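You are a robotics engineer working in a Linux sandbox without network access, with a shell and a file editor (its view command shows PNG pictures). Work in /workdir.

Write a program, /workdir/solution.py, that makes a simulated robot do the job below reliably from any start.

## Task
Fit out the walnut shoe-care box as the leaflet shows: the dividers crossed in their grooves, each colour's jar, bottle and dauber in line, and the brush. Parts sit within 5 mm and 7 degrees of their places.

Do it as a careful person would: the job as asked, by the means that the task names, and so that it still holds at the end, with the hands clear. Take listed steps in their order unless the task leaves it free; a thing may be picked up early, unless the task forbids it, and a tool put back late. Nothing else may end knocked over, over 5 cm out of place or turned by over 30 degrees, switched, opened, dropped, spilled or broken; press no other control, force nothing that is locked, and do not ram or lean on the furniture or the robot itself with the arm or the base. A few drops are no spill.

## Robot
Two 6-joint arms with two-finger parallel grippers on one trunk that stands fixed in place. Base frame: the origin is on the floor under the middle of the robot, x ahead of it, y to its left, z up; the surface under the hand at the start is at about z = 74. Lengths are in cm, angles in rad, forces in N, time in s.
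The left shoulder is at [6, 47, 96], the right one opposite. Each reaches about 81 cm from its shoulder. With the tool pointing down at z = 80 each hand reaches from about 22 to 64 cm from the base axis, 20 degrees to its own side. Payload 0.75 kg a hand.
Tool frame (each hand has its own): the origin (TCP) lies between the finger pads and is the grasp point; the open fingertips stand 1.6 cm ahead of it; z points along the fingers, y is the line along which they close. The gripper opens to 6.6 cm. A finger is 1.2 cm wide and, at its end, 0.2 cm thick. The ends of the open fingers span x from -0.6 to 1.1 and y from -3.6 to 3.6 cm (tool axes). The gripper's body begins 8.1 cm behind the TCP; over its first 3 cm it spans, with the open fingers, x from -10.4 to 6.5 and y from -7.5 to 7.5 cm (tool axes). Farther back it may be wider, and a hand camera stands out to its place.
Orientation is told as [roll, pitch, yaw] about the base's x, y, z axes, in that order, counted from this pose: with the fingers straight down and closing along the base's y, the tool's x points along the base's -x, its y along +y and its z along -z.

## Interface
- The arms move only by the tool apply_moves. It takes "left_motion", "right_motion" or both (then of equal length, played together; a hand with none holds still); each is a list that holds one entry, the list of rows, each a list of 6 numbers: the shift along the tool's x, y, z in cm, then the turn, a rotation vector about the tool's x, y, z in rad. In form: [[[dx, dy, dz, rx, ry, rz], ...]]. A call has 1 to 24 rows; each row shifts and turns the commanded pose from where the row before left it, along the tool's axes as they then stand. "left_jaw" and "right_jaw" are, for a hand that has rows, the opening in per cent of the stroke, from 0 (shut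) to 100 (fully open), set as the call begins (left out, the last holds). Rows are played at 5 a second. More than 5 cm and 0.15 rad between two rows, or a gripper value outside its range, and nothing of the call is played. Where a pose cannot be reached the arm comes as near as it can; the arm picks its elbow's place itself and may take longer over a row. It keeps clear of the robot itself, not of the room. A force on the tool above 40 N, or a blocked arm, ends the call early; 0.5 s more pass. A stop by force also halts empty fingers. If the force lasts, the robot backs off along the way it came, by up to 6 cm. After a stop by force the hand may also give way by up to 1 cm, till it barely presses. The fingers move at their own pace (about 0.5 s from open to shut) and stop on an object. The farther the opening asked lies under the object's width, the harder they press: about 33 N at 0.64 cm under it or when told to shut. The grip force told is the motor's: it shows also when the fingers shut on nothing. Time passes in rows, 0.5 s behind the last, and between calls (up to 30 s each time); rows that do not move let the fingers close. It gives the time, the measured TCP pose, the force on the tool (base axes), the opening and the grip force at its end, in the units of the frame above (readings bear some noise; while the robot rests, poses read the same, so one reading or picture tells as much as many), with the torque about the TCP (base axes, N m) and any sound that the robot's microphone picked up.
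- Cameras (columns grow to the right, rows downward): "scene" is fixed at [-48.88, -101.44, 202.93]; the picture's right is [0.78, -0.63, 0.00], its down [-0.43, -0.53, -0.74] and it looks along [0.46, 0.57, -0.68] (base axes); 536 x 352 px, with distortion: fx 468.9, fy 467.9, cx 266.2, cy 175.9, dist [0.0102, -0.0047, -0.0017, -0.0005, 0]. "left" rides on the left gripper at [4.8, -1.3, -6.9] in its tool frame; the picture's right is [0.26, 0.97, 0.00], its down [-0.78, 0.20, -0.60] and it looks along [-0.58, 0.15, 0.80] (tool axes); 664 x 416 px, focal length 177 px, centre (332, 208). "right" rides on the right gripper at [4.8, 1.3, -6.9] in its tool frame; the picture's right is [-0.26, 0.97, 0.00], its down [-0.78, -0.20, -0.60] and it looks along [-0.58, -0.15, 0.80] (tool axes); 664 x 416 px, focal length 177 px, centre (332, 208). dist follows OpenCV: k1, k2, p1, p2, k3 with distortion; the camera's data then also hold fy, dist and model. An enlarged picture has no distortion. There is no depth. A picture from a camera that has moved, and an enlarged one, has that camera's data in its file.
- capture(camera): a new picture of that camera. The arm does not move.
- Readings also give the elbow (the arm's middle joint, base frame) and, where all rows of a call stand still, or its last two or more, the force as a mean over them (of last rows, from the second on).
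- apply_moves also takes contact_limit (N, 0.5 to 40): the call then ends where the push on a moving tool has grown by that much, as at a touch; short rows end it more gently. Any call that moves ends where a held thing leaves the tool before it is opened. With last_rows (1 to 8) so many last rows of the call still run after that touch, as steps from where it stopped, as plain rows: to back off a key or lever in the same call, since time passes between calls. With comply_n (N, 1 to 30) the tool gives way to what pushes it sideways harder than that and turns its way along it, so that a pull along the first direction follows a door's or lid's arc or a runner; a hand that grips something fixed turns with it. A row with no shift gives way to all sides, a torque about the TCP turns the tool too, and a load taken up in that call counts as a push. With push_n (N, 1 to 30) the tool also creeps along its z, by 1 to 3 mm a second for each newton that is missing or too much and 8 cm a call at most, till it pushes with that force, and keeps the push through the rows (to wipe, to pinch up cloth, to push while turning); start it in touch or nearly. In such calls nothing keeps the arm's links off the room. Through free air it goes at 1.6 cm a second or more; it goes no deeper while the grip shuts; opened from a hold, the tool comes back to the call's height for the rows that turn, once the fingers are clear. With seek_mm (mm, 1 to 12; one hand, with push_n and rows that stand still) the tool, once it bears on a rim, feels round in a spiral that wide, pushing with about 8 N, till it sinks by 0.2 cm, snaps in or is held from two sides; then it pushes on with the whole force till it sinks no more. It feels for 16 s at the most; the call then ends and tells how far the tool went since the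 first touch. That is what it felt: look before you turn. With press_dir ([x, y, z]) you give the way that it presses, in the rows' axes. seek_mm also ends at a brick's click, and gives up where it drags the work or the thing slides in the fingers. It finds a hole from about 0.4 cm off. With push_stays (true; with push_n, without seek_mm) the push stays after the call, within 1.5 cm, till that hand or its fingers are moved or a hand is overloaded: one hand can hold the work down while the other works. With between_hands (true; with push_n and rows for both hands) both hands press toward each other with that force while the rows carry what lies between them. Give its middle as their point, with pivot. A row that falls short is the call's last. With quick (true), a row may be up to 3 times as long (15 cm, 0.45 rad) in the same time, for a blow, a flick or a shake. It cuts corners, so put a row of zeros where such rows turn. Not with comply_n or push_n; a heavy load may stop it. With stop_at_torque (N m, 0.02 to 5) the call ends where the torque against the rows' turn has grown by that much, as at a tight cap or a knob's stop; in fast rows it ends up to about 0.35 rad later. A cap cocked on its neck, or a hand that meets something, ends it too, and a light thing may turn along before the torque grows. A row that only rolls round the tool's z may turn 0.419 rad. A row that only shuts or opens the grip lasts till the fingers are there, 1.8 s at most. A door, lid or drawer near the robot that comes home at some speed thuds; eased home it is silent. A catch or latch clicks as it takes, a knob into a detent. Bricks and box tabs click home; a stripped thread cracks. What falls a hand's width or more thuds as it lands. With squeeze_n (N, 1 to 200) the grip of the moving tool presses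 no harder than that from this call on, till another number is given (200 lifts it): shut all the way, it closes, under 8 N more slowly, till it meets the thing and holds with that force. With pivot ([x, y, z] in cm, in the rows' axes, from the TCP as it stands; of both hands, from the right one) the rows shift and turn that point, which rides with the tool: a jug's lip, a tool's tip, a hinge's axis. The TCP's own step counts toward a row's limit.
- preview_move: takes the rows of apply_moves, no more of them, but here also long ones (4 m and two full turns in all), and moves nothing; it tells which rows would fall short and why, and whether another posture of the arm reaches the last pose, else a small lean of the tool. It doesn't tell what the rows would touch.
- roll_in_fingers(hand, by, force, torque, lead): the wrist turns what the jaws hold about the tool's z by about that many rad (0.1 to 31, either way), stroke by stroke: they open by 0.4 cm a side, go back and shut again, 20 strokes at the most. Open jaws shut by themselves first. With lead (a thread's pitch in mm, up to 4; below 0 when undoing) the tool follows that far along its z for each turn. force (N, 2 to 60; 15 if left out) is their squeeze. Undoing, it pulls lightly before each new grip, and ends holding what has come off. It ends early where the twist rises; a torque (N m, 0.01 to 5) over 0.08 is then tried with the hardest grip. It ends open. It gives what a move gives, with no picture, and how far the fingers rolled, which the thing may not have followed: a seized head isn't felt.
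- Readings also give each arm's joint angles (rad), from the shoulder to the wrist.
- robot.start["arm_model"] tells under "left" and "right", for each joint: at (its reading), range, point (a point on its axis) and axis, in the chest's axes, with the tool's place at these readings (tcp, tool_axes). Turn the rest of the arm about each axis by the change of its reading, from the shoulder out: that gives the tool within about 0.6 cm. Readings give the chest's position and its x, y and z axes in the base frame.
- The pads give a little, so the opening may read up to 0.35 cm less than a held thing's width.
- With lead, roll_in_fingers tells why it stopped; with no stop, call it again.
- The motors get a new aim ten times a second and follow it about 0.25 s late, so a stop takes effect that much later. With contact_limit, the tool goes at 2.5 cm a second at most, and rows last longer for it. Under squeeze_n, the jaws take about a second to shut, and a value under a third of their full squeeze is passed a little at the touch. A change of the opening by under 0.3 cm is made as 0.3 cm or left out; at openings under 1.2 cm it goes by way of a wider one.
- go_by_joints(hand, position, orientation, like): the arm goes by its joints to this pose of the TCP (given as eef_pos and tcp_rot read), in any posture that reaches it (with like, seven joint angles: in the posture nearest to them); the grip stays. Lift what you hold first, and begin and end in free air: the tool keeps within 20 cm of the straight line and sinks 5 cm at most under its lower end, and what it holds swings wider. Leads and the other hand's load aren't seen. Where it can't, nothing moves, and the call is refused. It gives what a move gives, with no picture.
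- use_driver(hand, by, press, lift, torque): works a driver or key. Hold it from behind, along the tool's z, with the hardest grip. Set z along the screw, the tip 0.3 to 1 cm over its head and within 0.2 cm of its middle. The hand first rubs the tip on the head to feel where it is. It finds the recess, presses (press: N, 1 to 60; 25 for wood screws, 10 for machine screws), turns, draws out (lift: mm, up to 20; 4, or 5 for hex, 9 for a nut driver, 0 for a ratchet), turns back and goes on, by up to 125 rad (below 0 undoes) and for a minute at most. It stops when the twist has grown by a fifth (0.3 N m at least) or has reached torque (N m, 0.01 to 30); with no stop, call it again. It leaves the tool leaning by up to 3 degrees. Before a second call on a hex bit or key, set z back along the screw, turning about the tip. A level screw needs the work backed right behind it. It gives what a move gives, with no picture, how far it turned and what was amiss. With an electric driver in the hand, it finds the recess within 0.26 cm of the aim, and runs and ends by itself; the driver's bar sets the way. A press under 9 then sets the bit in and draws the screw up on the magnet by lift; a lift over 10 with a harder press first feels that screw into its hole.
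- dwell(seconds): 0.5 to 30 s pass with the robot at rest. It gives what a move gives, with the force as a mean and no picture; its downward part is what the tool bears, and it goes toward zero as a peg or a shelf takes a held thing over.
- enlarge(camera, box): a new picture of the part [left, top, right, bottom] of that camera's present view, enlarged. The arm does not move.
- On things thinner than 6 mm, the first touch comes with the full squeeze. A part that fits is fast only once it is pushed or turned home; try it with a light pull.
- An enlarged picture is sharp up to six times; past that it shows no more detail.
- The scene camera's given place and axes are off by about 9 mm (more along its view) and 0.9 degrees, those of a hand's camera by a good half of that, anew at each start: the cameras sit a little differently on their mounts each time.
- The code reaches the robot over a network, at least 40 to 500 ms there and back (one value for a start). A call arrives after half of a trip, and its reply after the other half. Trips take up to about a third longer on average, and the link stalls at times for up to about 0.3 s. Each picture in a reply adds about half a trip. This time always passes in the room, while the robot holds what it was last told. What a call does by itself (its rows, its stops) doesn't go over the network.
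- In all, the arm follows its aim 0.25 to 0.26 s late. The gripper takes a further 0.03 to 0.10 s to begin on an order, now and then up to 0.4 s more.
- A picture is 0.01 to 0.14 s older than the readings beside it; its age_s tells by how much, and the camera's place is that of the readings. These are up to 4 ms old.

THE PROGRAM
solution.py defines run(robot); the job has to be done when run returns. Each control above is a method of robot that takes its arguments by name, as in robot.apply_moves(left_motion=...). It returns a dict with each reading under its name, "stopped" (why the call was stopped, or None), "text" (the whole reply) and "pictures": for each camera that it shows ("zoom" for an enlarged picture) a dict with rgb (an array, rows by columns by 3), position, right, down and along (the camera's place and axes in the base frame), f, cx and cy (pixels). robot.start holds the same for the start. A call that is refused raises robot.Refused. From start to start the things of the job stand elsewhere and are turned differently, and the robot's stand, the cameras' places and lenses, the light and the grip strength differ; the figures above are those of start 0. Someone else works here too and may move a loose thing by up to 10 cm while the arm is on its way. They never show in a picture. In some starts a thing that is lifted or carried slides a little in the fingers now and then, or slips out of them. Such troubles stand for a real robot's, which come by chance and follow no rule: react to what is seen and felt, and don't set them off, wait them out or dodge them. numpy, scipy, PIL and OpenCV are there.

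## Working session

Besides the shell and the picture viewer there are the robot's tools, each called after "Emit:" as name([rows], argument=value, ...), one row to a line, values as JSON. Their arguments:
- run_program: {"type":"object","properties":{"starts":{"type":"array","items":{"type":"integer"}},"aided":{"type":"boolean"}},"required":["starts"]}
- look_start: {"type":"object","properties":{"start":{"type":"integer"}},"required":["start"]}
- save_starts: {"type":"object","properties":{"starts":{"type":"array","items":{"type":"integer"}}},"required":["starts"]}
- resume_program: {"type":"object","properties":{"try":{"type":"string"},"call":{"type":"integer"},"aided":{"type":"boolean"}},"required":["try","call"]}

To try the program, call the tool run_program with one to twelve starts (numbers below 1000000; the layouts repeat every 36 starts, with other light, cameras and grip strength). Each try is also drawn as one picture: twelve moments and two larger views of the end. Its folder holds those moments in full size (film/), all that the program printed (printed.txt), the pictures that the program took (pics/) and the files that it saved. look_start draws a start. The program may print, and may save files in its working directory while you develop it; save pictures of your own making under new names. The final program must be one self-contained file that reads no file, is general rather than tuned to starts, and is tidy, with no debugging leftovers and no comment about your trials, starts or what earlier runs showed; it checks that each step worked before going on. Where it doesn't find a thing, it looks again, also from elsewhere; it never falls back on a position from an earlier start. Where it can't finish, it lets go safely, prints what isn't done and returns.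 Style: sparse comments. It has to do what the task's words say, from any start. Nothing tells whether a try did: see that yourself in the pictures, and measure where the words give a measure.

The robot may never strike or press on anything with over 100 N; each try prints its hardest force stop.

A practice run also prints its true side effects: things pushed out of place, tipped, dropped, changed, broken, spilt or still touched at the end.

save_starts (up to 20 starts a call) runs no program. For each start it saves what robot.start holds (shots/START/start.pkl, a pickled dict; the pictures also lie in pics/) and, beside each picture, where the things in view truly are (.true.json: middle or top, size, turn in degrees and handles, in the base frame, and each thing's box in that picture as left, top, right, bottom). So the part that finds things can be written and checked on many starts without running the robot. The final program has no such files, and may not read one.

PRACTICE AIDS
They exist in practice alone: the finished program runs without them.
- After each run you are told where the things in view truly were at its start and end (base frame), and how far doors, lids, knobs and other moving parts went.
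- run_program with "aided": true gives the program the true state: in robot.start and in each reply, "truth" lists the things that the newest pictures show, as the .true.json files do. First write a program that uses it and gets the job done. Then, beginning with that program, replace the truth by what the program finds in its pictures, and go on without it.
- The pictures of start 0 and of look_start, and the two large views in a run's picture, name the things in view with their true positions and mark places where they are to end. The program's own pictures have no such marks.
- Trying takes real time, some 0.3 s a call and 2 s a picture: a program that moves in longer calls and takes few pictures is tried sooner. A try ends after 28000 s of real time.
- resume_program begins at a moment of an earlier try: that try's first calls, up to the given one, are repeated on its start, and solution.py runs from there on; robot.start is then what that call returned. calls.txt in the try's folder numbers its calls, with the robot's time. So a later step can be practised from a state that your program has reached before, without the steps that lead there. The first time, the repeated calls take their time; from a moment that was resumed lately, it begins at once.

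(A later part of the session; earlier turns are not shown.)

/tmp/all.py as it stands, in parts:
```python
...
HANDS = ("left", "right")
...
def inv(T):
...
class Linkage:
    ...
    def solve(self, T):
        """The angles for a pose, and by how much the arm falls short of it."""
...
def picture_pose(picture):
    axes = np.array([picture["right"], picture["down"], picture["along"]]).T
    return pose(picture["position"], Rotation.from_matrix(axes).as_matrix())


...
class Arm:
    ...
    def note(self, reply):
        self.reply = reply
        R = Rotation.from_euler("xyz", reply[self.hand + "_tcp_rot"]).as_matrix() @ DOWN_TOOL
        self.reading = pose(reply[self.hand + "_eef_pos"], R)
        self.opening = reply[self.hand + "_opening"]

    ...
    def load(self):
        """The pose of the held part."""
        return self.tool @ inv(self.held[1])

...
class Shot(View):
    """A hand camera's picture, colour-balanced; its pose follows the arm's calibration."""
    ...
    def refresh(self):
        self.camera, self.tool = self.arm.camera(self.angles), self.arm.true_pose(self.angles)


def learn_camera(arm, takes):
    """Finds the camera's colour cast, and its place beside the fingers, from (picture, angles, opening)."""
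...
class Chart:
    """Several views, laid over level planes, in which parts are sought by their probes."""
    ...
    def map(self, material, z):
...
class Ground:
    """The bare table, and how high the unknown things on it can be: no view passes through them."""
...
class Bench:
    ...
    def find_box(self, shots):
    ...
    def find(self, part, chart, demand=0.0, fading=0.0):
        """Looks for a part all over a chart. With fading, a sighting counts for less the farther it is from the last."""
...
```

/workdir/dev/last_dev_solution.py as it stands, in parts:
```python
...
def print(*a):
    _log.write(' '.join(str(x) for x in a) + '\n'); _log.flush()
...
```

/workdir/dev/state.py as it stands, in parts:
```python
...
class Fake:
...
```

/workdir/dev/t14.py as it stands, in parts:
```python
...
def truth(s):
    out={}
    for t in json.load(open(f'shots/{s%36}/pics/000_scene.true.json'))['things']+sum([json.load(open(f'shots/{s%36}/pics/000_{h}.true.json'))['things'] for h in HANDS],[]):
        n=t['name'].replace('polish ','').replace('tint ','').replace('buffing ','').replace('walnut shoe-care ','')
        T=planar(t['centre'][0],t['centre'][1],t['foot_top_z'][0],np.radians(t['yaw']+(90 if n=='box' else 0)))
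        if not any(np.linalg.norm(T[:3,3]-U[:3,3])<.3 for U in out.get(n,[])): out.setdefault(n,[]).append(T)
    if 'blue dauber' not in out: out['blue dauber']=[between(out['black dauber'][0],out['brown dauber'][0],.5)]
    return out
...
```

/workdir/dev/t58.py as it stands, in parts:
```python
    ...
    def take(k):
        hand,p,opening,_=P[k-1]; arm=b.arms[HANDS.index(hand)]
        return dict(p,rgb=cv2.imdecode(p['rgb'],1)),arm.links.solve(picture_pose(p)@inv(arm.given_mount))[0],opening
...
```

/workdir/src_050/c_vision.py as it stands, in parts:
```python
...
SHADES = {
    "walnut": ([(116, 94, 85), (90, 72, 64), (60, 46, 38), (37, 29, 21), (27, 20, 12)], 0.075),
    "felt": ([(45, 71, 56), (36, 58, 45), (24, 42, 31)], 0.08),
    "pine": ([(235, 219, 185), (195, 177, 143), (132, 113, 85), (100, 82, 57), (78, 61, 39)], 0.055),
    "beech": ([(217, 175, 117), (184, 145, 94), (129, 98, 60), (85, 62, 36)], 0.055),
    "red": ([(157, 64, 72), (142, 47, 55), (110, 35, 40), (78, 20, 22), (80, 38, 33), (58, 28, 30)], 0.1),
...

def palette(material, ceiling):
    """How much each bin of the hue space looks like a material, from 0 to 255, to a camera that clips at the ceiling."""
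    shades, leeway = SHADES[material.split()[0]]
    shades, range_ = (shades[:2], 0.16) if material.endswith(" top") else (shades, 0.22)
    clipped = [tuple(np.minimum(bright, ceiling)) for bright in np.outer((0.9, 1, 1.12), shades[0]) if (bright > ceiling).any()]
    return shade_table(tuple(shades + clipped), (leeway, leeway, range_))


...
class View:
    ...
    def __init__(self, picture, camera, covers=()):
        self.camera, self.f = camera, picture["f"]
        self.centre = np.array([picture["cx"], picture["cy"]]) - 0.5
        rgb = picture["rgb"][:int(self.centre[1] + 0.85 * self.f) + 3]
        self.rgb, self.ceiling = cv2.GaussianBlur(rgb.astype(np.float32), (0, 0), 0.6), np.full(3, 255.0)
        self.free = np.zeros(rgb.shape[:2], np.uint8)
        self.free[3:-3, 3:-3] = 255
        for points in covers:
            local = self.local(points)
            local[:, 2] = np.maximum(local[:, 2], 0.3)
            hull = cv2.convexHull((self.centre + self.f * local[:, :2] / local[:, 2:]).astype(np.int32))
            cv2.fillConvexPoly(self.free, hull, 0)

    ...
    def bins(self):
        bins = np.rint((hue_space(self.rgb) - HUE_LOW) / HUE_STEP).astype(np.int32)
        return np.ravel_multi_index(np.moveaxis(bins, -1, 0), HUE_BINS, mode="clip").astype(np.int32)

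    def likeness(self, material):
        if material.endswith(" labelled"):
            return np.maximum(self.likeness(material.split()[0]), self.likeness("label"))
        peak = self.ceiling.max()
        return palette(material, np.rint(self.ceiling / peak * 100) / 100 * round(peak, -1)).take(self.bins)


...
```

```bash
cd /workdir && cat src/h_job.py
```

```text
# ---------------------------------------------------------------- the job

def skew(grasp):
    """How far the fingers are canted against the faces of a brush or a divider."""
    return abs(grasp[1, 1] * grasp[2, 1])


class Job:
    def __init__(self, robot):
        self.bench = Bench(robot)
        self.planner = Planner(self.bench)
        self.checked, self.detours = [], 0

    def close_on(self, arm, leg, goal):
        arm.grip(0)
        print("   opening", arm.opening, gap(arm.tool, goal).round(3))  # dbg
        if not -0.45 < arm.opening - leg.grips.width < 0.25 + skew(leg.grasp):
            self.planner.failures.append((arm.hand, goal))
            raise Mishap("the fingers missed the %s" % leg.part.kind.name)

    def confirm(self, arm, part, turned):
        """Looks at a part from close by before it is touched, and gives its pose."""
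        bench, kind = self.bench, part.kind
        shot = bench.shoot(arm)
        bench.check_box(shot)
        T = bench.where(part) @ turned
        score, seen = bench.measure_either(part, T, [shot], 0.3, 0.0 if T[2, 2] > 0.999 else 0.03)
        print("  confirm", kind.name, arm.hand, "score", round(score, 2), "off", gap(T, seen).round(2))  # dbg
        if score < (0.21 if kind.flat else 0.27) - 0.02 * (SEARCHES - part.searches):
            part.T = None
            raise Mishap("the %s isn't where it was" % kind.name)
        bench.put(part, seen)
        if not bench.roll_call(shot, part) or seen[:3, 2] @ T[:3, 2] < 0.9:
            raise Mishap("something has moved")
        return seen

    def pick(self, leg):
        bench, arm, part, kind = self.bench, leg.arm, leg.part, leg.part.kind
        bench.call(arm)
        arm.jaw, self.detours = OPEN, 0
        T = bench.where(part) @ leg.turns[0]
        tip = carry(T @ leg.grasp, (PAD, 0, TIP))[2]
        above = max(1.0, (carry(T, kind.balls[:, :3])[:, 2] + kind.balls[:, 3]).max() - tip) + 0.6
        bench.travel(arm, arm.angles(shifted(T @ leg.grasp, (above + 2.5) * UP))[0])
        print("  pick", kind.name, arm.hand, "lean", round(math.degrees(math.asin(leg.grasp[0, 2]))), "cost", round(leg.cost, 1), "relay" * leg.relay, "spare" * (leg.seat is None))  # dbg
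        seen = self.confirm(arm, part, leg.turns[0])
        goal = seen @ leg.grasp
        arm.jaw = min(OPEN, leg.grips.gape + 2.5 * skew(leg.grasp))
        goal = shifted(goal, max(0, TABLE + 0.05 - carry(goal, arm.balls[:, :3])[:, 2].min()) * UP)
        arm.glide(shifted(goal, above * UP))
        arm.settle(goal, CONTACT, 0.15)
        arm.descend(goal, CONTACT)
        grasp = inv(seen) @ arm.tool
        print("   down", gap(arm.tool, goal).round(3))  # dbg
        self.close_on(arm, leg, goal)
        grasp = grasp @ pose((0, carry(inv(grasp), carry(leg.grasp, CONTACT))[1], 0))
        arm.held, arm.grips = (part, grasp), leg.grips
        part.T, part.searches, part.vain = None, SEARCHES, []
        arm.glide(shifted(arm.tool, LIFT * UP), 1.2, False)
        self.see_held(arm, bench.shoot(arm), trim=False)

    def drag(self, leg):
        """Presses two fingertips on a lying divider and draws it along; it is then looked for anew."""
        bench, arm, part, planned = self.bench, leg.arm, leg.part, leg.part.last
        bench.call(arm)
        arm.jaw = SPREAD
        bench.travel(arm, arm.angles(shifted(leg.route[0], 5 * UP))[0])
        self.confirm(arm, part, np.eye(4))
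        route = shifted(leg.route, part.last - planned)
        print("  drag", part.kind.name, arm.hand, "cost", round(leg.cost, 1), part.last.round(1), (route[-1, :3, 3] - route[0, :3, 3]).round(1), len(route))  # dbg
        arm.glide(shifted(route[0], 0.8 * UP), 1.5)
        arm.settle(route[0], CONTACT, 0.15)
        part.T, part.last, part.vain = None, part.last + route[-1, :3, 3] - route[0, :3, 3], []
        arm.glide(shifted(route[0], -0.8 * UP), 0.8, False)
        print("   pressed", gap(arm.tool, route[0]).round(2), arm.reply[arm.hand + "_ft_force"])  # dbg
        arm.follow(arm.angles(shifted(route, -0.8 * UP))[0], 0.8, False)
        print("   dragged", gap(arm.tool, route[-1]).round(2), arm.reply[arm.hand + "_ft_force"])  # dbg
        arm.glide(shifted(arm.tool, 5 * UP), 1.0, False)

    def hand_over(self, giver, leg):
        bench, taker, part = self.bench, leg.arm, leg.part
        bench.call(giver)
        bench.travel(giver, giver.angles(leg.seat.T @ giver.held[1])[0])
        self.see_held(giver, bench.shoot(giver))
        T = giver.load @ leg.turns[0]
        taker.jaw, bench.busy = OPEN, taker
        bench.travel(taker, taker.angles(backed(T @ leg.grasp, STAGE))[0])
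        try:
            taker.jaw = leg.grips.gape
            for distance in (4.5, 2.0):
                taker.glide(backed(T @ leg.grasp, distance), 1.5)
                score, seen = bench.measure_either(part, T, [bench.shoot(taker)], 0.35, 0.03)
                print("  take", part.kind.name, taker.hand, "score", round(score, 2), "off", gap(T, seen).round(2), "cost", round(leg.cost, 1))  # dbg
                if score < 0.25 or seen[:3, 2] @ T[:3, 2] < 0.9:
                    giver.held = part, giver.held[1] if score < 0.25 else inv(seen) @ giver.tool
                    raise Mishap("the %s isn't held as it seemed" % part.kind.name)
                T = seen
            taker.glide(T @ leg.grasp, 1.0)
            taker.settle(T @ leg.grasp, CONTACT)
            self.close_on(taker, leg, T @ leg.grasp)
        except Mishap:
            taker.grip(leg.grips.gape)
            taker.glide(backed(taker.tool, STAGE), 1.5, False)
            raise
        taker.held, taker.grips, giver.held = (part, leg.grasp), leg.grips, None
        giver.grip(min(OPEN, giver.opening + 1.2))
        giver.glide(backed(giver.tool, 6), 1.5, False)
        bench.call(taker)
        self.see_held(taker, bench.shoot(taker))

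    def see_held(self, arm, shot, trim=True):
        """Measures how the part sits in the fingers, by a picture of either hand. Without trim, only a real slide counts."""
        (part, grasp), tool, T, own = arm.held, arm.tool, arm.load, shot.arm is arm
        cant = 0.15 * skew(grasp) * (not part.kind.round)
        blockers, fits = self.bench.things() + [(GRIPPER, tool)] * (not own), []
        for scale in (1, 4):
            shifts, turns = (0.2 * scale, 0.05, 0.2 * scale), (0.015 + cant * scale, 0.04 * scale, 0.012)
            if not own:
                shifts, turns = (0.12, 0, 0.12), (0, 0.04 * scale, 0)
            freedom = loose(carry(tool, CONTACT), shifts, turns, tool[:3, :3])
            fits.append(fit([(shot, part.kind.shape, T)], freedom, blockers))
        slid = fits[1].score > fits[0].score + 0.05
        found = fits[int(slid)]
        print("   lifted" if not trim else "   held" if own else "   watched", [round(float(f.score), 2) for f in fits], found.count, gap(inv(tool) @ T, inv(tool) @ found.motion @ T).round(3))  # dbg
        if found.score > 0.2 and (trim or slid):
            arm.held = part, inv(found.motion @ T) @ tool

    def aim(self, leg, depth, watched):
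        """Looks at the seat and at the part in the fingers, and hovers just over the seat. Gives the tool's pose that seats the part."""
        bench, arm = self.bench, leg.arm
        for _ in range(4):
            if watched:
                side = bench.watch(arm, arm.load[:3, 3] + UP)
                box_there = bench.check_box(side)
            shot = bench.shoot(arm)
            self.see_held(arm, shot)
            box = bench.check_box(shot)
            if watched:
                side.camera = box @ inv(box_there) @ side.camera
                self.see_held(arm, side)
            if not bench.roll_call(shot) and not leg.seat.boxed:
                raise Mishap("something has moved")
            goal = (box @ leg.seat.T if leg.seat.boxed else leg.seat.T) @ leg.turns[1] @ arm.held[1]
            if np.linalg.norm(gap(arm.tool, goal)[3:]) < 0.1:
                arm.glide(shifted(goal, (depth + 0.5) * UP), 1.0)
                return goal
            self.approach(leg, depth)
        raise Mishap("the %s doesn't stay put in the fingers" % leg.part.kind.name)

    def approach(self, leg, depth):
        arm = leg.arm
        other = self.planner.onward(arm, leg.seat)
        if not np.isfinite(other.cost):
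            raise Mishap("the %s can't be put down as it is held" % leg.part.kind.name)
        leg.turns = other.turns
        goal = self.bench.where(leg.seat) @ leg.turns[1] @ arm.held[1]
        self.bench.call(arm)
        self.bench.travel(arm, arm.angles(shifted(goal, (depth + 1.8) * UP))[0])

    def work_in(self, arm, goal, start, end, rows, sway):
        """Lowers the part from one height over its seat to another, swaying it lightly so that it finds its way."""
        part, grasp = arm.held
        foot = inv(grasp)[:3, 3]
        axes = (goal @ inv(grasp))[:2, :2]
        light = arm.nimble(arm.angles(goal)[0], foot)
        sway = sway * np.array([1, 1, 0.0 if part.kind.round else 0.08])
        path = [arm.now]
        for k in range(1, rows + 1):
            wave = sway * np.sin(2 * np.pi * k / np.array([17, 7.3, 11.5])) * min(1, (rows - k) / 2)
            c = arm.angles(shifted(goal, (start + (end - start) * k / rows) * UP))[0]
            path.append(c + light @ np.r_[axes @ wave[:2], wave[2]])
        arm.track(np.array(path))
        print("   work", round(start, 1), round(end, 1), "left", round(arm.height(goal, CONTACT), 2), gap(arm.tool, goal).round(3))  # dbg
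        return arm.height(goal, CONTACT)

    def insert(self, arm, goal, depth, attempt):
        """Works a divider or a dauber into its narrow seat, and tells whether it went home."""
        sway = (0.12, 0.18, 0.25)[attempt % 3]
        arm.settle(goal, inv(arm.held[1])[:3, 3], 0.06)
        print("   hover", gap(arm.tool, shifted(goal, (depth + 0.5) * UP)).round(3))  # dbg
        if (self.work_in(arm, goal, depth + 0.3, depth - 0.6, 20, sway) > depth - 0.2
                or self.work_in(arm, goal, depth - 0.6, depth - 1.1, 14, sway) > depth - 0.6):
            return False
        left = self.work_in(arm, goal, depth - 1.1, -0.3, 18, 0.08)
        return left < 0.2 or left < 1.3 and self.work_in(arm, goal, -0.3, -0.7, 18, 0.15) < 0.2

    def lower(self, arm, goal, sway):
        arm.settle(goal, inv(arm.held[1])[:3, 3], 0.1)
        arm.glide(shifted(goal, -0.2 * UP), 0.8, False)
        print("   down", gap(arm.tool, goal).round(3))  # dbg
        return arm.height(goal, CONTACT) < 0.1 or self.work_in(arm, goal, -0.2, -0.6, 8, sway) < 1.0

    def place(self, leg):
        bench, arm, part, kind = self.bench, leg.arm, leg.part, leg.part.kind
        depth = RIM - FLOOR if leg.seat.boxed else 0.0
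        self.approach(leg, depth)
        narrow = leg.seat.boxed and kind.size[1] < 3
        hidden = kind in DAUBERS and not -0.2 < -arm.held[1][2, 0] < 0.6
        for attempt in range(4):
            goal = self.aim(leg, depth, narrow and (hidden or attempt > 0))
            if self.insert(arm, goal, depth, attempt) if narrow else self.lower(arm, goal, 0.1 * leg.seat.boxed):
                break
            arm.glide(shifted(goal, (depth + 1.8) * UP), 1.0, False)
            bench.calibration.unsettle(0.1, 0.005)
        else:
            self.planner.failures.append((arm.hand, goal))
            self.planner.misses[arm, leg.seat] += 1
            raise Mishap("the %s doesn't go down" % kind.name)
        bench.calibration.unsettle(0.05, 0.002)
        bench.put(part, bench.where(leg.seat) @ leg.turns[1])
        part.seat = None if leg.relay else leg.seat
        self.release(arm)
        shot, bench.just_found = bench.anchor(bench.shoot(arm)), False
        print("  placed", kind.name, gap(bench.where(part), bench.measure(part, bench.where(part), [shot], 0.25, 0.03)[1]).round(2))  # dbg
        if bench.measure(part, bench.where(part), [shot], 0.25, 0.03)[0] < 0.25:
            part.T = part.seat = None
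        elif not leg.seat.boxed:
            bench.put(part, bench.measure(part, bench.where(part), [shot])[1])

    def release(self, arm):
        width, arm.held = arm.opening, None
        arm.grip(min(OPEN, width + 1.0))
        steps = np.array([shifted(arm.tool, rise * UP) for rise in np.arange(2.8, 7)])
        arm.glide(steps[np.minimum(self.bench.room(steps, gripper_balls(arm.side, OPEN))[0], 0.2).argmax()], 1.0, False)
        arm.jaw = OPEN
        arm.glide(shifted(arm.tool, 2.4 * UP), 2.0)

    def inspect(self, parts):
        """Checks seated parts from several sides; one that is out of place is taken as loose again."""
        bench, shots = self.bench, []
        for _ in range(4):
            target = np.mean([bench.where(part)[:3, 3] for part in parts], 0)
            shots.append(bench.anchor(bench.view(target + 3 * UP, 16, shots)))
            if len(shots) > 1:
                found = [(part, *bench.measure(part, bench.where(part), shots, 0.2, 0.03)) for part in parts]
                for part, score, seen in found: print("  inspect", part.kind.name, round(score, 2), np.round(part.seat.offset(inv(bench.box) @ seen), 3))  # dbg
                found = [(part, score, seen) for part, score, seen in found if score < 0.3 or not part.seat.holds(inv(bench.box) @ seen)]
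                parts = [part for part, _, _ in found]
                if not parts:
                    return True
        for part, score, seen in found:
            print("UNSEATED", part.kind.name)  # dbg
            bench.put(part, seen)
            part.seat, part.T = None, part.T if score >= 0.3 else None
        return False

    def abandon(self, arm):
        """Lays the held part down on a free spot, whichever way up."""
        bench, part, balls = self.bench, arm.held[0], arm.balls
        height = TABLE + (balls[:, 2] + balls[:, 3]).max() + 0.1
        spots = grid(np.arange(bench.ground.front, 60, 3.0), np.arange(-36, 37, 3.0), np.arange(8) * np.pi / 4)
        tools = np.array([tool_pose((x, y, height), azimuth) for x, y, azimuth in spots])
        free, depth = bench.room(shifted(tools, 2 * UP), balls)
        goal = tools[(arm.strain(tools) + depth - 4 * free + 5 * ~bench.ground.bears(tools, balls[-len(part.kind.balls):])).argmin()]
        bench.call(arm)
        bench.travel(arm, arm.angles(shifted(goal, 2 * UP))[0])
        arm.glide(goal, 1.0, False)
        part.last = carry(arm.load, part.kind.middle)
        self.release(arm)

    def open_seats(self, step):
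        return [seat for seat in step if not any(part.seat is seat for part in self.bench.parts)]

    def pass_on(self, arm, step):
        """Deals with a part that is in the hand with no leg under way."""
        part = arm.held[0]
        goals = [seat for seats in STEPS for seat in self.open_seats(seats) if seat.kind is part.kind]
        self.detours += 1
        leg = self.planner.go_on(arm, goals, goals[0] in step) if self.detours < 7 else Leg()
        if not np.isfinite(leg.cost):
            print("ABANDON", part.kind.name)  # dbg
            self.abandon(arm)
        elif leg.arm is arm:
            self.place(leg)
        else:
            self.hand_over(arm, leg)

    def advance(self):
        """Takes the next step, and tells whether there was one left."""
        bench, planner = self.bench, self.planner
        step = next((step for step in STEPS if self.open_seats(step) or step not in self.checked), [])
        seats = self.open_seats(step)
        for arm in bench.arms:
            if arm.held:
                self.pass_on(arm, step)
                return True
        for part in bench.parts:
            if part.T is None and part.searches:
                bench.locate(part)
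        if not step:
            return False
        if not seats:
            if self.inspect([part for part in bench.parts if part.seat in step or part.seat and part.kind.round and step is STEPS[-1]]):
                self.checked.append(step)
            return True
        leg = planner.next_leg(seats)
        if leg is None:
            doubtful = [part for part in bench.parts if part.searches and not part.seat and any(part.kind is seat.kind for seat in seats)]
            for part in doubtful:
                part.T = None
            return bool(doubtful)
        try:
            (self.pick if leg.route is None else self.drag)(leg)
        except Mishap:
            leg.part.vain += [] if leg.arm.held else [leg.part.last]
            leg.part.T = leg.part.T if len(leg.part.vain) % 2 else None
            raise
        if leg.seat:
            self.place(leg)
        return True

    def recover(self, trouble):
        """Gets the busy arm clear and finds out what the hands still hold. Tells whether the work can go on."""
        bench, busy = self.bench, self.bench.busy
        if isinstance(trouble, Stopped):
            self.planner.failures.append((busy.hand, busy.tool))
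        for arm in bench.arms:
            if arm.held:
                held, part = arm.held, arm.held[0]
                part.last, arm.held = carry(arm.load, part.kind.middle), None
                arm.grip(0)
                arm.held = held if arm.opening > arm.grips.width - 0.45 else None
        if busy.held:
            busy.glide(shifted(busy.tool, max(1.0, TABLE + RIM + 2 - busy.load[2, 3]) * UP), 1.0, False)
        elif busy.jaw < OPEN:
            self.release(busy)
        elif isinstance(trouble, Stopped):
            busy.glide(shifted(busy.tool, 3 * UP), 1.0, False)
        return not isinstance(trouble, BoxMoved) or bench.relocate_box() or bench.relocate_box()

    def finish(self):
        """Empties the hands and takes them clear."""
        for arm in self.bench.arms:
            if arm.held:
                self.abandon(arm)
        for arm in self.bench.arms:
            self.bench.busy = arm
            self.bench.park(arm)
        return False

    def persist(self, step, turns):
        """Repeats a step, through mishaps, for as long as it has something to do."""
        trouble = None
        for _ in range(turns):
            try:
                if trouble and not self.recover(trouble):
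                    return
                trouble = None
                if not step():
                    return
            except (Mishap, np.linalg.LinAlgError) as mishap:
                trouble = mishap
                print("Recovering: %s." % str(mishap).split(";")[0])
                print("MISHAP", trouble, "opening", self.bench.busy.opening, self.bench.busy.tool[:3, 3].round(1))  # dbg

    def run(self):
        self.persist(lambda: not self.bench.survey(), 3)
        if self.bench.ground:
            self.persist(self.advance, 120)
        else:
            print("The box wasn't found.")
        self.persist(self.finish, 4)
        missing = [seat.kind.name for step in STEPS for seat in self.open_seats(step)]
        if missing:
            print("Not in place:", ", ".join(missing))
        else:
            print("The box is fitted out." if STEPS[-1] in self.checked else "The last check of the box is missing.")
```

```bash
cd /workdir && cat dev/t78.py; cat dev/t76.py; cat build.sh final.sh; cat dev/lint.py | head -40; nproc
```

```text
"""Survey on recorded pictures with one camera made brighter. usage: t78.py tag level[,level] nruns"""
from state import *
from multiprocessing import Pool
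import re
NAMES={'jar':'polish jar','bottle':'tint bottle'}
def survey(job):
    run,hand,gain=job
    R=pickle.load(open(f'/workdir/runs/{run}/rec.pkl','rb'))
    b=Bench(Fake(R['start'])); takes={h:[] for h in HANDS}; n=0; truth={}
    for name,k,r in R['calls']:
        if name=='apply_moves': b.arms['right_motion' in k].note(r)
        if name=='capture' and n<20:
            n+=1; h=k['camera']; a=b.arms[HANDS.index(h)]; p=r['pictures'][h]
            for t in r.get('truth',[]): truth[t['name']]=t
            rgb=cv2.imdecode(p['rgb'],1)
            if h==hand: rgb=np.clip(rgb*gain,0,255).astype(np.uint8)
            takes[h].append((dict(p,rgb=rgb),a.links.solve(picture_pose(p)@inv(a.given_mount))[0],a.opening))
    out=io.StringIO()
    with contextlib.redirect_stdout(out):
        shots=[]
        for a in b.arms:
            learn_camera(a,takes[a.hand][:6]); shots+=[Shot(a,*k) for k in takes[a.hand]]
        ok=b.find_box(shots)
        for v in shots: v.refresh()
        chart=Chart(shots); b.ground=Ground(chart,b.box)
        for p in b.parts: b.find(p,chart)
    lines=out.getvalue().splitlines()
    ratings=[float(l.split(' 1 ')[1].split()[0]) for l in lines if l.startswith('   find')]
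    boxes=[float(l.split()[3]) for l in lines if 'box fit' in l]
    res=[]
    for p,rt in zip(b.parts,ratings):
        last=p.kind.name.split()[-1]; name=p.kind.name.replace(last,NAMES.get(last,last))
        c=[t['centre'] for n_,t in truth.items() if name in n_]
        e=min(np.linalg.norm((p.last-x)[:2]) for x in c) if c else 0
        res.append((p.kind.name,round(rt-p.kind.sure,2),round(float(e),1)))
    return job,ok,min(boxes),res
if __name__=='__main__':
    L=pickle.load(open('levels.pkl','rb')); L=[r for r in L if r[2] and int(r[0][:3])>=40 and max(c.max() for c in r[1])<200]
    rng=np.random.default_rng(0); L=[L[i] for i in rng.permutation(len(L))[:int(sys.argv[3])]]
    jobs=[('054_start2411','right',1.0),('043_start2062','right',1.0)]
    for level in map(float,sys.argv[2].split(',')):
        for i,r in enumerate(L):
            h=i%3>0
            jobs.append((r[0],HANDS[h],round(level/r[1][h].max(),2) if level else 1.0))
    res=[]
    for job,ok,box,parts in Pool(2).imap(survey,jobs):
        res.append((job,ok,box,parts))
        bad=[p for p in parts if p[1]<0.08 or p[2]>1.5]
        print(job[0][-4:],job[1][0],job[2],'' if ok else 'NOBOX',box,'min',min(p[1] for p in parts),'div',min(p[1] for p in parts[:4]),' '.join('%s:%s/%s'%(n.replace(' ','')[:9],m,e) for n,m,e in bad),flush=True)
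    pickle.dump(res,open(f'/tmp/t78_{sys.argv[1]}.pkl','wb'))
from state import *
run=sys.argv[1]
b=cached(run); P=pictures(run); shots=shots_of(b,P,range(1,21))
print([(a.hand,round(a.level),a.cast) for a in b.arms])
truth={}
for p in P[:20]:
    for t in p[3]: truth[t['name']]=t
ims=[]
for k in map(int,sys.argv[2:]):
    s=shots[k-1]; raw=cv2.imdecode(P[k-1][1]['rgb'],1)
    print(k,s.arm.hand,'ceiling',s.ceiling,'table',s.table_colour(1,0.1))
    rgb=np.clip(s.rgb[...,::-1],0,255).astype(np.uint8)
    row=[raw[:330,60:604,::-1],cv2.cvtColor(s.likeness('pine top'),cv2.COLOR_GRAY2BGR)[:330,60:604],cv2.cvtColor(s.likeness('table'),cv2.COLOR_GRAY2BGR)[:330,60:604]]
    ims.append(np.hstack(row))
    for n,t in truth.items():
        if 'divider' in n:
            T=planar(t['centre'][0],t['centre'][1]+.3,74.8,math.radians(t['yaw'])); X=carry(T,grid((-4,-2,2,4),np.arange(-.8,.8,.1),[3.4])); ok=s.sees(X)
            if ok.all():
                v=sample(raw.astype(np.float32),s.project(X)).reshape(4,-1,3); w=sample(s.rgb,s.project(X)).reshape(4,-1,3); i=v[...,0].argmax(1)
                print('   ',n,v[range(4),i].mean(0).round(),w[range(4),i].mean(0).round())
cv2.imwrite('/workdir/view/a.png',np.vstack(ims))
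#!/bin/bash
cd /workdir; cat src/*.py "$@" > solution.py; python3 -m py_compile solution.py
#!/bin/sh
# builds the final solution: no debugging lines
cd /workdir && cat src/*.py | grep -v '# dbg$' > solution.py && printf '\n\ndef run(robot):\n    Job(robot).run()\n' >> solution.py && python3 -c "import ast;ast.parse(open('solution.py').read())" && wc -l solution.py
import ast, re, collections
src = open('/workdir/solution.py').read()
tree = ast.parse(src)
names = collections.Counter(re.findall(r'[A-Za-z_][A-Za-z_0-9]*', src))
defs = set()
for n in ast.walk(tree):
    if isinstance(n, (ast.FunctionDef, ast.ClassDef)): defs.add(n.name)
    if isinstance(n, ast.Attribute) and isinstance(n.ctx, ast.Store): defs.add(n.attr)
    if isinstance(n, (ast.Import, ast.ImportFrom)):
        for a in n.names: defs.add(a.asname or a.name)
for n in tree.body:
    if isinstance(n, ast.Assign):
        for t in n.targets:
            for m in ast.walk(t):
                if isinstance(m, ast.Name): defs.add(m.id)
print('defined once only:', [d for d in defs if names[d] < 2])
# unused locals / args
for f in ast.walk(tree):
    if isinstance(f, ast.FunctionDef):
        stores = {m.id for m in ast.walk(f) if isinstance(m, ast.Name) and isinstance(m.ctx, ast.Store)} | {a.arg for a in f.args.args}
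        loads = {m.id for m in ast.walk(f) if isinstance(m, ast.Name) and isinstance(m.ctx, ast.Load)}
        un = stores - loads - {'_', 'self'}
        if un: print('unused in', f.name, un)
loads = {n.attr for n in ast.walk(tree) if isinstance(n, ast.Attribute) and isinstance(n.ctx, ast.Load)}
print('attrs never read:', {n.attr for n in ast.walk(tree) if isinstance(n, ast.Attribute) and isinstance(n.ctx, ast.Store)} - loads)
print('longest line', max(map(len, src.splitlines())))
2
```

```bash
cd /workdir/dev && python3 t76.py 054_start2411 8 9 10 12 2>&1 | tail -30; cat state.py
```

```text
[('left', 135, array([1.064, 1.017, 0.927])), ('right', 211, array([1.105, 1.013, 0.895]))]
8 right ceiling [162.079 176.82  200.17 ] table [131.825 141.713 148.699]
9 right ceiling [161.538 176.23  199.502] table [135.82  145.801 152.732]
10 right ceiling [158.083 172.46  195.235] table [136.122 145.69  152.388]
    long divider [255. 253. 223.] [157. 170. 170.]
12 right ceiling [149.247 162.821 184.323] table [137.081 147.363 154.517]
    long divider [255. 254. 227.] [149. 161. 162.]
    short divider [255. 253. 202.] [148. 160. 144.]
from lib import *
import io,contextlib
class Fake:
    def __init__(self,start): self.start=start
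class Replay:
    """Gives the recorded replies in order."""
    def __init__(self,R): self.start,self.calls,self.i=R['start'],R['calls'],0
    def __getattr__(self,name):
        def call(**k):
            n,_,r=self.calls[self.i]; self.i+=1; assert n==name,(n,name,self.i)
            r=dict(r); r['pictures']={c:dict(p,rgb=cv2.imdecode(p['rgb'],1)) for c,p in r['pictures'].items()}
            return r
        return call
def surveyed(run):
    """The bench after the survey of a recorded run, from its pictures."""
    R=pickle.load(open(glob.glob(f'/workdir/runs/{run}')[0]+'/rec.pkl','rb'))
    b=Bench(Fake(R['start'])); takes={h:[] for h in HANDS}; order=[]
    for n,k,r in R['calls']:
        if n=='apply_moves': b.arms['right_motion' in k].note(r)
        if n=='capture' and len(order)<20:
            h=k['camera']; a=b.arms[HANDS.index(h)]; p=r['pictures'][h]
            takes[h].append((dict(p,rgb=cv2.imdecode(p['rgb'],1)),a.now,a.opening)); order.append(h)
    with contextlib.redirect_stdout(io.StringIO()):
        shots=[]
        for a in b.arms:
            learn_camera(a,takes[a.hand][:6]); shots+=[Shot(a,*k) for k in takes[a.hand]]
        b.find_box(shots)
        for v in shots: v.refresh()
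        chart=Chart(shots); b.ground=Ground(chart,b.box)
        for p in b.parts: b.find(p,chart)
    b.racks=[(p.kind.rack,shifted(p.T,(0,0,TABLE-p.T[2,3]))) for p in b.parts if p.T is not None and p.kind.rack]
    b.ground.explain(b.things())
    return b
def cached(run):
    f=f'/workdir/dev/cache/{run}.pkl'
    if not glob.glob(f):
        b=surveyed(run)
        pickle.dump(dict(start=b.arms[0].robot.start,place=b.calibration.place,parts=[p.T for p in b.parts],ground=b.ground.__dict__,errors=[a.error for a in b.arms]),open(f,'wb'))
    S=pickle.load(open(f,'rb')); b=Bench(Fake(S['start'])); b.calibration.place=S['place']
    for a,e in zip(b.arms,S['errors']): a.error=e
    for p,T in zip(b.parts,S['parts']):
        if T is not None: b.put(p,T)
    b.racks=[(p.kind.rack,shifted(p.T,(0,0,TABLE-p.T[2,3]))) for p in b.parts if p.T is not None and p.kind.rack]
    b.ground=Ground.__new__(Ground); b.ground.__dict__.update(S['ground'])
    return b
def pictures(run):
    R=pickle.load(open(glob.glob(f'/workdir/runs/{run}')[0]+'/rec.pkl','rb')); out=[]; op={h:6.6 for h in HANDS}
    for n,k,r in R['calls']:
        for h in HANDS: op[h]=r.get(h+'_opening',op[h])
        if n=='capture': out.append((k['camera'],r['pictures'][k['camera']],op[k['camera']],r.get('truth',[])))
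    return out
def shots_of(b,P,numbers):
    """Shots from recorded pictures; the cameras are learnt from the survey's."""
    def take(k):
        hand,p,opening,_=P[k-1]; arm=b.arms[HANDS.index(hand)]
        return arm,(dict(p,rgb=cv2.imdecode(p['rgb'],1)),arm.links.solve(picture_pose(p)@inv(arm.given_mount))[0],opening)
    if not getattr(b,'learnt',0):
        b.learnt=1; b.calibration.covariance*=0.02
        for arm,first in zip(b.arms,(1,7)): learn_camera(arm,[take(k)[1] for k in range(first,first+6)])
    return [Shot(a,*t) for a,t in map(take,numbers)]
def seat_all(b,n):
    seats=[s for step in STEPS for s in step][:n]
    for s in seats:
        p=next(p for p in b.parts if p.kind is s.kind and p.seat is None); b.put(p,b.where(s)); p.seat=s
```

View /workdir/view/a.png

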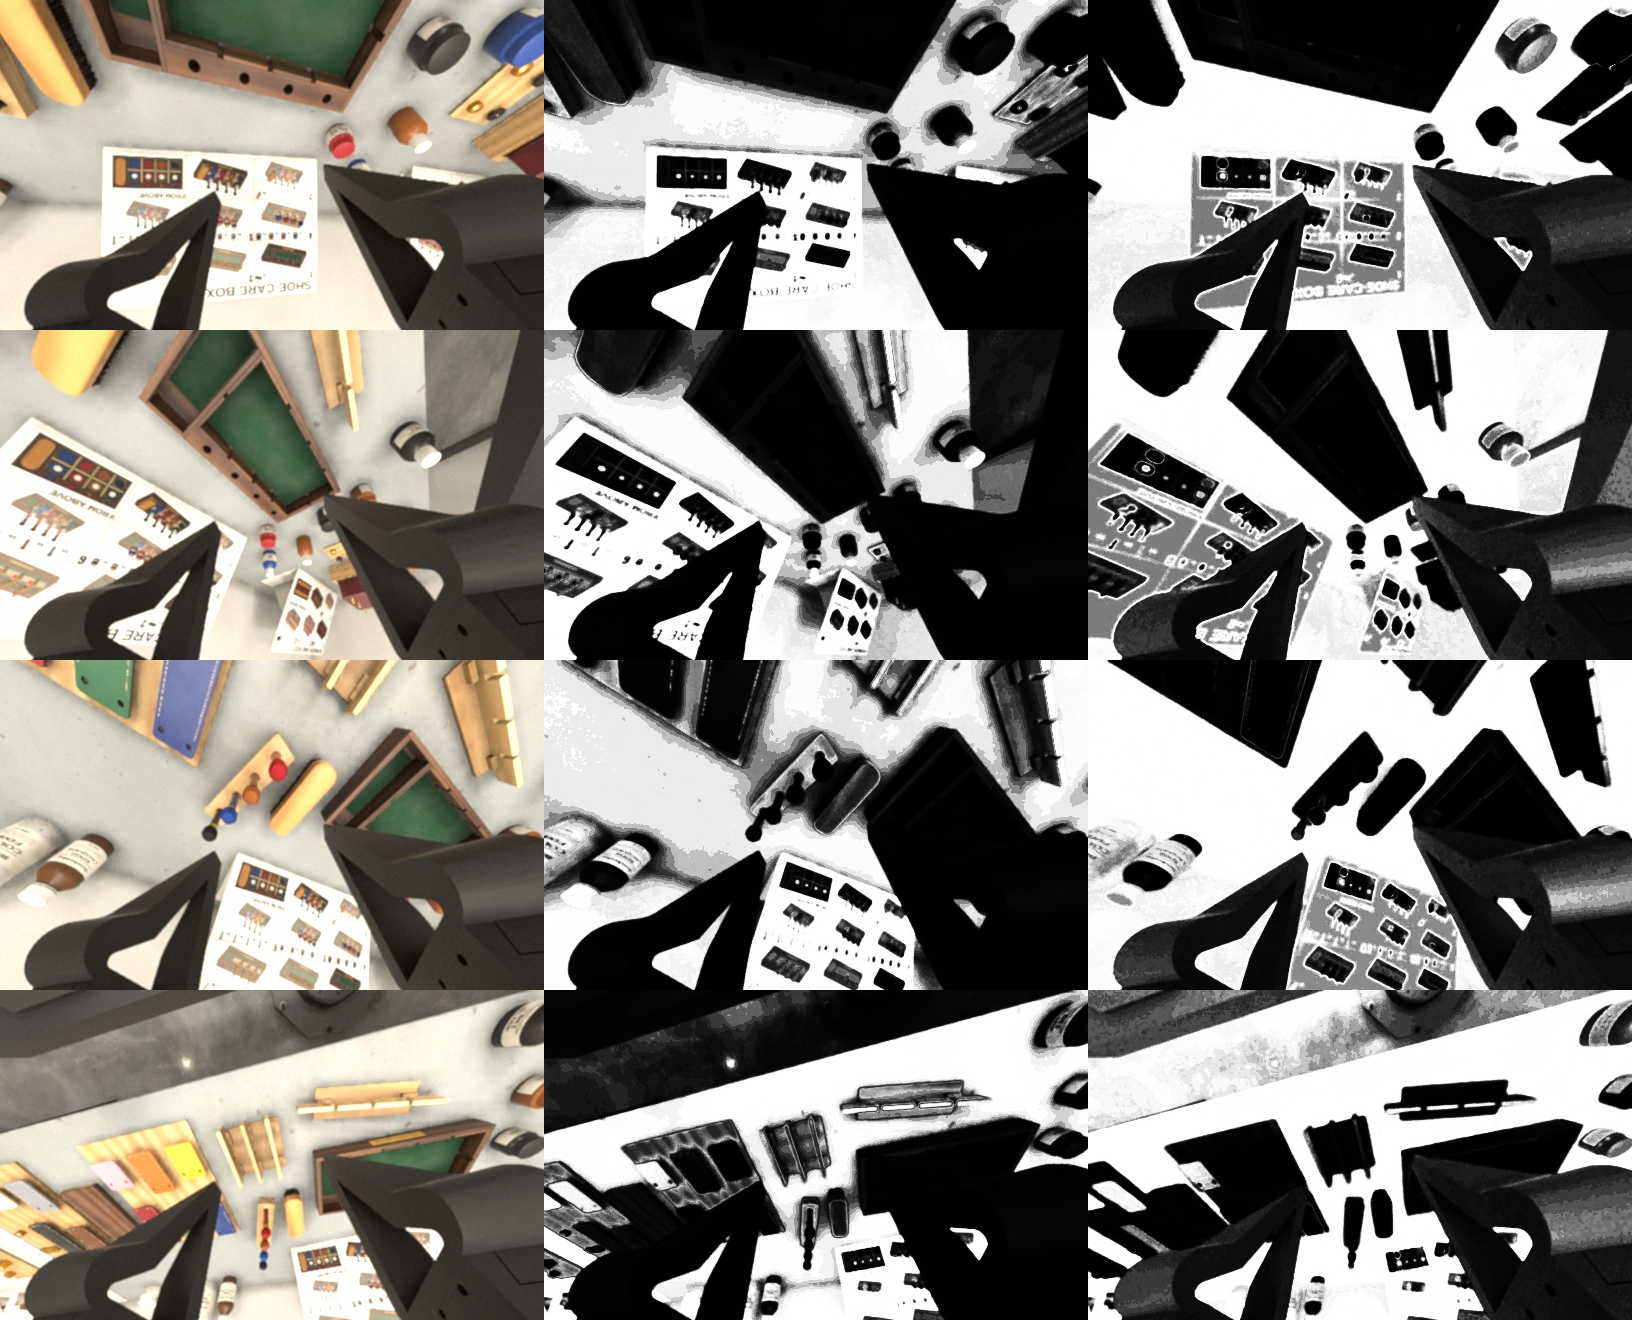

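```bash
cd /workdir && cp -r src src_054 && python3 - <<'E'
import re
p='src/c_vision.py'; s=open(p).read()
s=s.replace('''def palette(material, ceiling):
    """How much each bin of the hue space looks like a material, from 0 to 255, to a camera that clips at the ceiling."""
    shades, leeway = SHADES[material.split()[0]]
    shades, range_ = (shades[:2], 0.16) if material.endswith(" top") else (shades, 0.22)
    clipped = [tuple(np.minimum(bright, ceiling)) for bright in np.outer((0.9, 1, 1.12), shades[0]) if (bright > ceiling).any()]
''','''def palette(material, ceiling=np.inf):
    """How much each bin of the hue space looks like a material, from 0 to 255, where the camera clips at the ceiling."""
    shades, leeway = SHADES[material.split()[0]]
    shades, range_ = (shades[:2], 0.16) if material.endswith(" top") else (shades, 0.22)
    clipped = [tuple(np.minimum(bright, ceiling)) for bright in np.outer((0.8, 0.9, 1, 1.12), shades[0]) if (bright > ceiling).any()]
''')
s=s.replace('''        self.free = np.zeros(rgb.shape[:2], np.uint8)
''','''        self.blown = self.rgb.max(2) > 240
        self.free = np.zeros(rgb.shape[:2], np.uint8)
''')
s=s.replace('''        peak = self.ceiling.max()
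        return palette(material, np.rint(self.ceiling / peak * 100) / 100 * round(peak, -1)).take(self.bins)
''','''        likeness, peak = palette(material).take(self.bins), self.ceiling.max()
        likeness[self.blown] = palette(material, np.rint(self.ceiling / peak * 100) / 100 * round(peak, -1)).take(self.bins[self.blown])
        return likeness
''')
open(p,'w').write(s)
E
cat dev/lib.py | head -20; cd dev; ls /tmp/t78_*; time python3 t78.py blown 0,200,225,260 6
```

```text
import glob,sys,pickle,time,json
_src=''.join(open(f).read() for f in sorted(glob.glob('/workdir/src/*.py')))
open('/tmp/all.py','w').write(_src)
exec(compile(_src,'/tmp/all.py','exec'))
sys.path.insert(0,'/workdir/dev')
from sheet import sheet
np.set_printoptions(suppress=True,precision=3,linewidth=190)
def camT(p): return pose(p['position'],Rotation.from_matrix(np.array([p['right'],p['down'],p['along']]).T).as_matrix())
def rd(r,h): return pose(r[h+'_eef_pos'],Rotation.from_euler('xyz',r[h+'_tcp_rot']).as_matrix()@DOWN_TOOL)
def draw(view,items,scale=2,crop=None):
    im=np.clip(view.rgb[...,::-1],0,255).astype(np.uint8).copy()
    im[view.free<.5]//=2
    im=cv2.resize(im,None,fx=scale,fy=scale,interpolation=cv2.INTER_CUBIC)
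    allu=[]
    for it in items:
        shape,T=it[:2]; col=it[2] if len(it)>2 else (0,255,255)
        E=shape.edges(carry(inv(T),view.eye),T[2,:3]); u=(view.project(carry(T,E[:,:3]))+.5)*scale
        allu.append(u)
        for x,y in u.astype(int):
            if 0<=x<im.shape[1] and 0<=y<im.shape[0]: im[y,x]=col; im[y-1,x]=col
/tmp/t78_old.pkl
2411 r 1.0  0.53 min 0.03 div 0.24 shortdivi:0.24/8.5 shortdivi:0.49/39.5 bluejar:0.03/0.2
2062 r 1.0  0.61 min -0.14 div -0.14 longdivid:0.07/0.8 shortdivi:-0.14/4.6 shortdivi:-0.14/4.6 shortdivi:-0.14/4.6
2211 l 1.0  0.64 min 0.29 div 0.48 shortdivi:0.52/4.0 shortdivi:0.48/8.2
2204 r 1.0  0.58 min 0.07 div 0.47 shortdivi:0.53/8.1 shortdivi:0.47/3.9 reddauber:0.07/0.5
2065 r 1.0  0.61 min -0.03 div 0.4 shortdivi:0.43/4.8 shortdivi:0.42/8.9 reddauber:-0.03/0.9
2344 l 1.0  0.49 min 0.14 div 0.38 shortdivi:0.49/4.3 shortdivi:0.46/8.5
2105 r 1.0  0.5 min 0.07 div 0.07 longdivid:0.07/0.5 shortdivi:0.24/8.6 shortdivi:0.34/4.3
2349 r 1.0  0.52 min 0.24 div 0.33 shortdivi:0.4/8.3 shortdivi:0.33/4.2
2211 l 1.17  0.64 min 0.29 div 0.44 shortdivi:0.49/4.0 shortdivi:0.44/8.2
2204 r 1.42  0.58 min 0.06 div 0.39 shortdivi:0.47/8.1 shortdivi:0.39/3.9 reddauber:0.06/0.5
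2065 r 1.37  0.61 min -0.05 div 0.39 shortdivi:0.4/8.9 shortdivi:0.39/4.8 reddauber:-0.05/0.9
2344 l 1.44  0.5 min 0.14 div 0.39 shortdivi:0.48/4.3 shortdivi:0.46/8.5
2105 r 1.05  0.5 min 0.08 div 0.08 shortdivi:0.22/8.6 shortdivi:0.31/4.3
2349 r 1.81  0.52 min 0.23 div 0.25 shortdivi:0.37/8.3 shortdivi:0.25/4.2
2211 l 1.32  0.64 min 0.29 div 0.31 shortdivi:0.45/8.2 shortdivi:0.45/4.0
2204 r 1.59  0.58 min 0.05 div 0.27 shortdivi:0.41/8.0 shortdivi:0.36/3.9 reddauber:0.05/0.5
2065 r 1.55  0.61 min -0.04 div 0.37 shortdivi:0.37/8.9 shortdivi:0.37/4.7 reddauber:-0.04/0.9
2344 l 1.62  0.49 min 0.14 div 0.38 shortdivi:0.45/8.5 shortdivi:0.47/4.3
2105 r 1.19  0.5 min 0.05 div 0.05 longdivid:0.05/0.5 shortdivi:0.13/8.6 shortdivi:0.15/4.3
2349 r 2.03  0.52 min 0.23 div 0.28 shortdivi:0.29/8.4 shortdivi:0.28/4.2
2211 l 1.52  0.63 min 0.2 div 0.23 shortdivi:0.39/4.0 shortdivi:0.38/8.2
2204 r 1.84  0.58 min -0.09 div 0.13 shortdivi:0.26/3.9 shortdivi:0.24/8.1 browndaub:0.04/0.5 reddauber:-0.09/0.5
2065 r 1.79  0.61 min -0.06 div 0.19 shortdivi:0.29/4.8 shortdivi:0.19/8.9 browndaub:0.06/0.9 reddauber:-0.06/0.9
2344 l 1.87  0.48 min 0.03 div 0.33 shortdivi:0.43/8.5 shortdivi:0.38/4.3 bluebottl:0.03/0.7
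2105 r 1.37  0.45 min -0.09 div -0.09 longdivid:-0.09/0.5 shortdivi:-0.01/35.8 shortdivi:-0.01/35.8 shortdivi:-0.01/35.8 bluedaube:0.04/0.0
2349 r 2.35  0.52 min -0.14 div -0.14 shortdivi:0.21/8.4 shortdivi:0.22/4.2 shortdivi:-0.14/0.8
real	3m58.851s
user	7m48.408s
sys	0m0.413s
```

```bash
cd /workdir/dev && cat > t79.py <<'E'
from state import *
run=sys.argv[1]
R=pickle.load(open(f'/workdir/runs/{run}/rec.pkl','rb'))
b=Bench(Fake(R['start'])); takes={h:[] for h in HANDS}; n=0; truth={}
gain=float(sys.argv[2]) if len(sys.argv)>2 else 1
for name,k,r in R['calls']:
    if name=='apply_moves': b.arms['right_motion' in k].note(r)
    if name=='capture' and n<20:
        n+=1; h=k['camera']; a=b.arms[HANDS.index(h)]; p=r['pictures'][h]
        for t in r.get('truth',[]): truth[t['name']+str(np.round(t['centre']))]=t
        rgb=cv2.imdecode(p['rgb'],1)
        if h=='right': rgb=np.clip(rgb*gain,0,255).astype(np.uint8)
        takes[h].append((dict(p,rgb=rgb),a.links.solve(picture_pose(p)@inv(a.given_mount))[0],a.opening))
shots=[]
with contextlib.redirect_stdout(io.StringIO()):
    for a in b.arms:
        learn_camera(a,takes[a.hand][:6]); shots+=[Shot(a,*k) for k in takes[a.hand]]
    ok=b.find_box(shots)
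for v in shots: v.refresh()
chart=Chart(shots); b.ground=Ground(chart,b.box)
for p in b.parts[:4]: b.find(p,chart)
for n,t in truth.items():
    if 'divider' in n: print(n,t['centre'],t['yaw'])
m=chart.map('pine top',4.2); 
ims=[cv2.resize(np.uint8(255*chart.map(a,z)),None,fx=3,fy=3) for a,z in (('pine top',4.2),('table',0))]
cv2.imwrite('/workdir/view/a.png',np.vstack([i[::-1,::-1] for i in ims]))
E
python3 t79.py 054_start2411
```

```text
   find long divider 1 1.47 0 [ 33.82 -13.77  76.55   0.     0.     1.  ]
   find short divider 1 1.46 0 [ 38.38 -38.78  76.47   0.     0.     1.  ]
   find short divider 1 1.44 0 [ 38.08 -30.4   76.54   0.     0.     1.  ]
long divider[ 34. -14.  76.] [33.7, -13.9, 76.5] -99.0
short divider[ 38. -30.  76.] [37.8, -30.5, 76.5] 1.0
short divider[ 38. -35.  76.] [37.9, -34.7, 76.5] 1.0
short divider[ 38. -39.  76.] [38.0, -38.9, 76.5] 1.0
```

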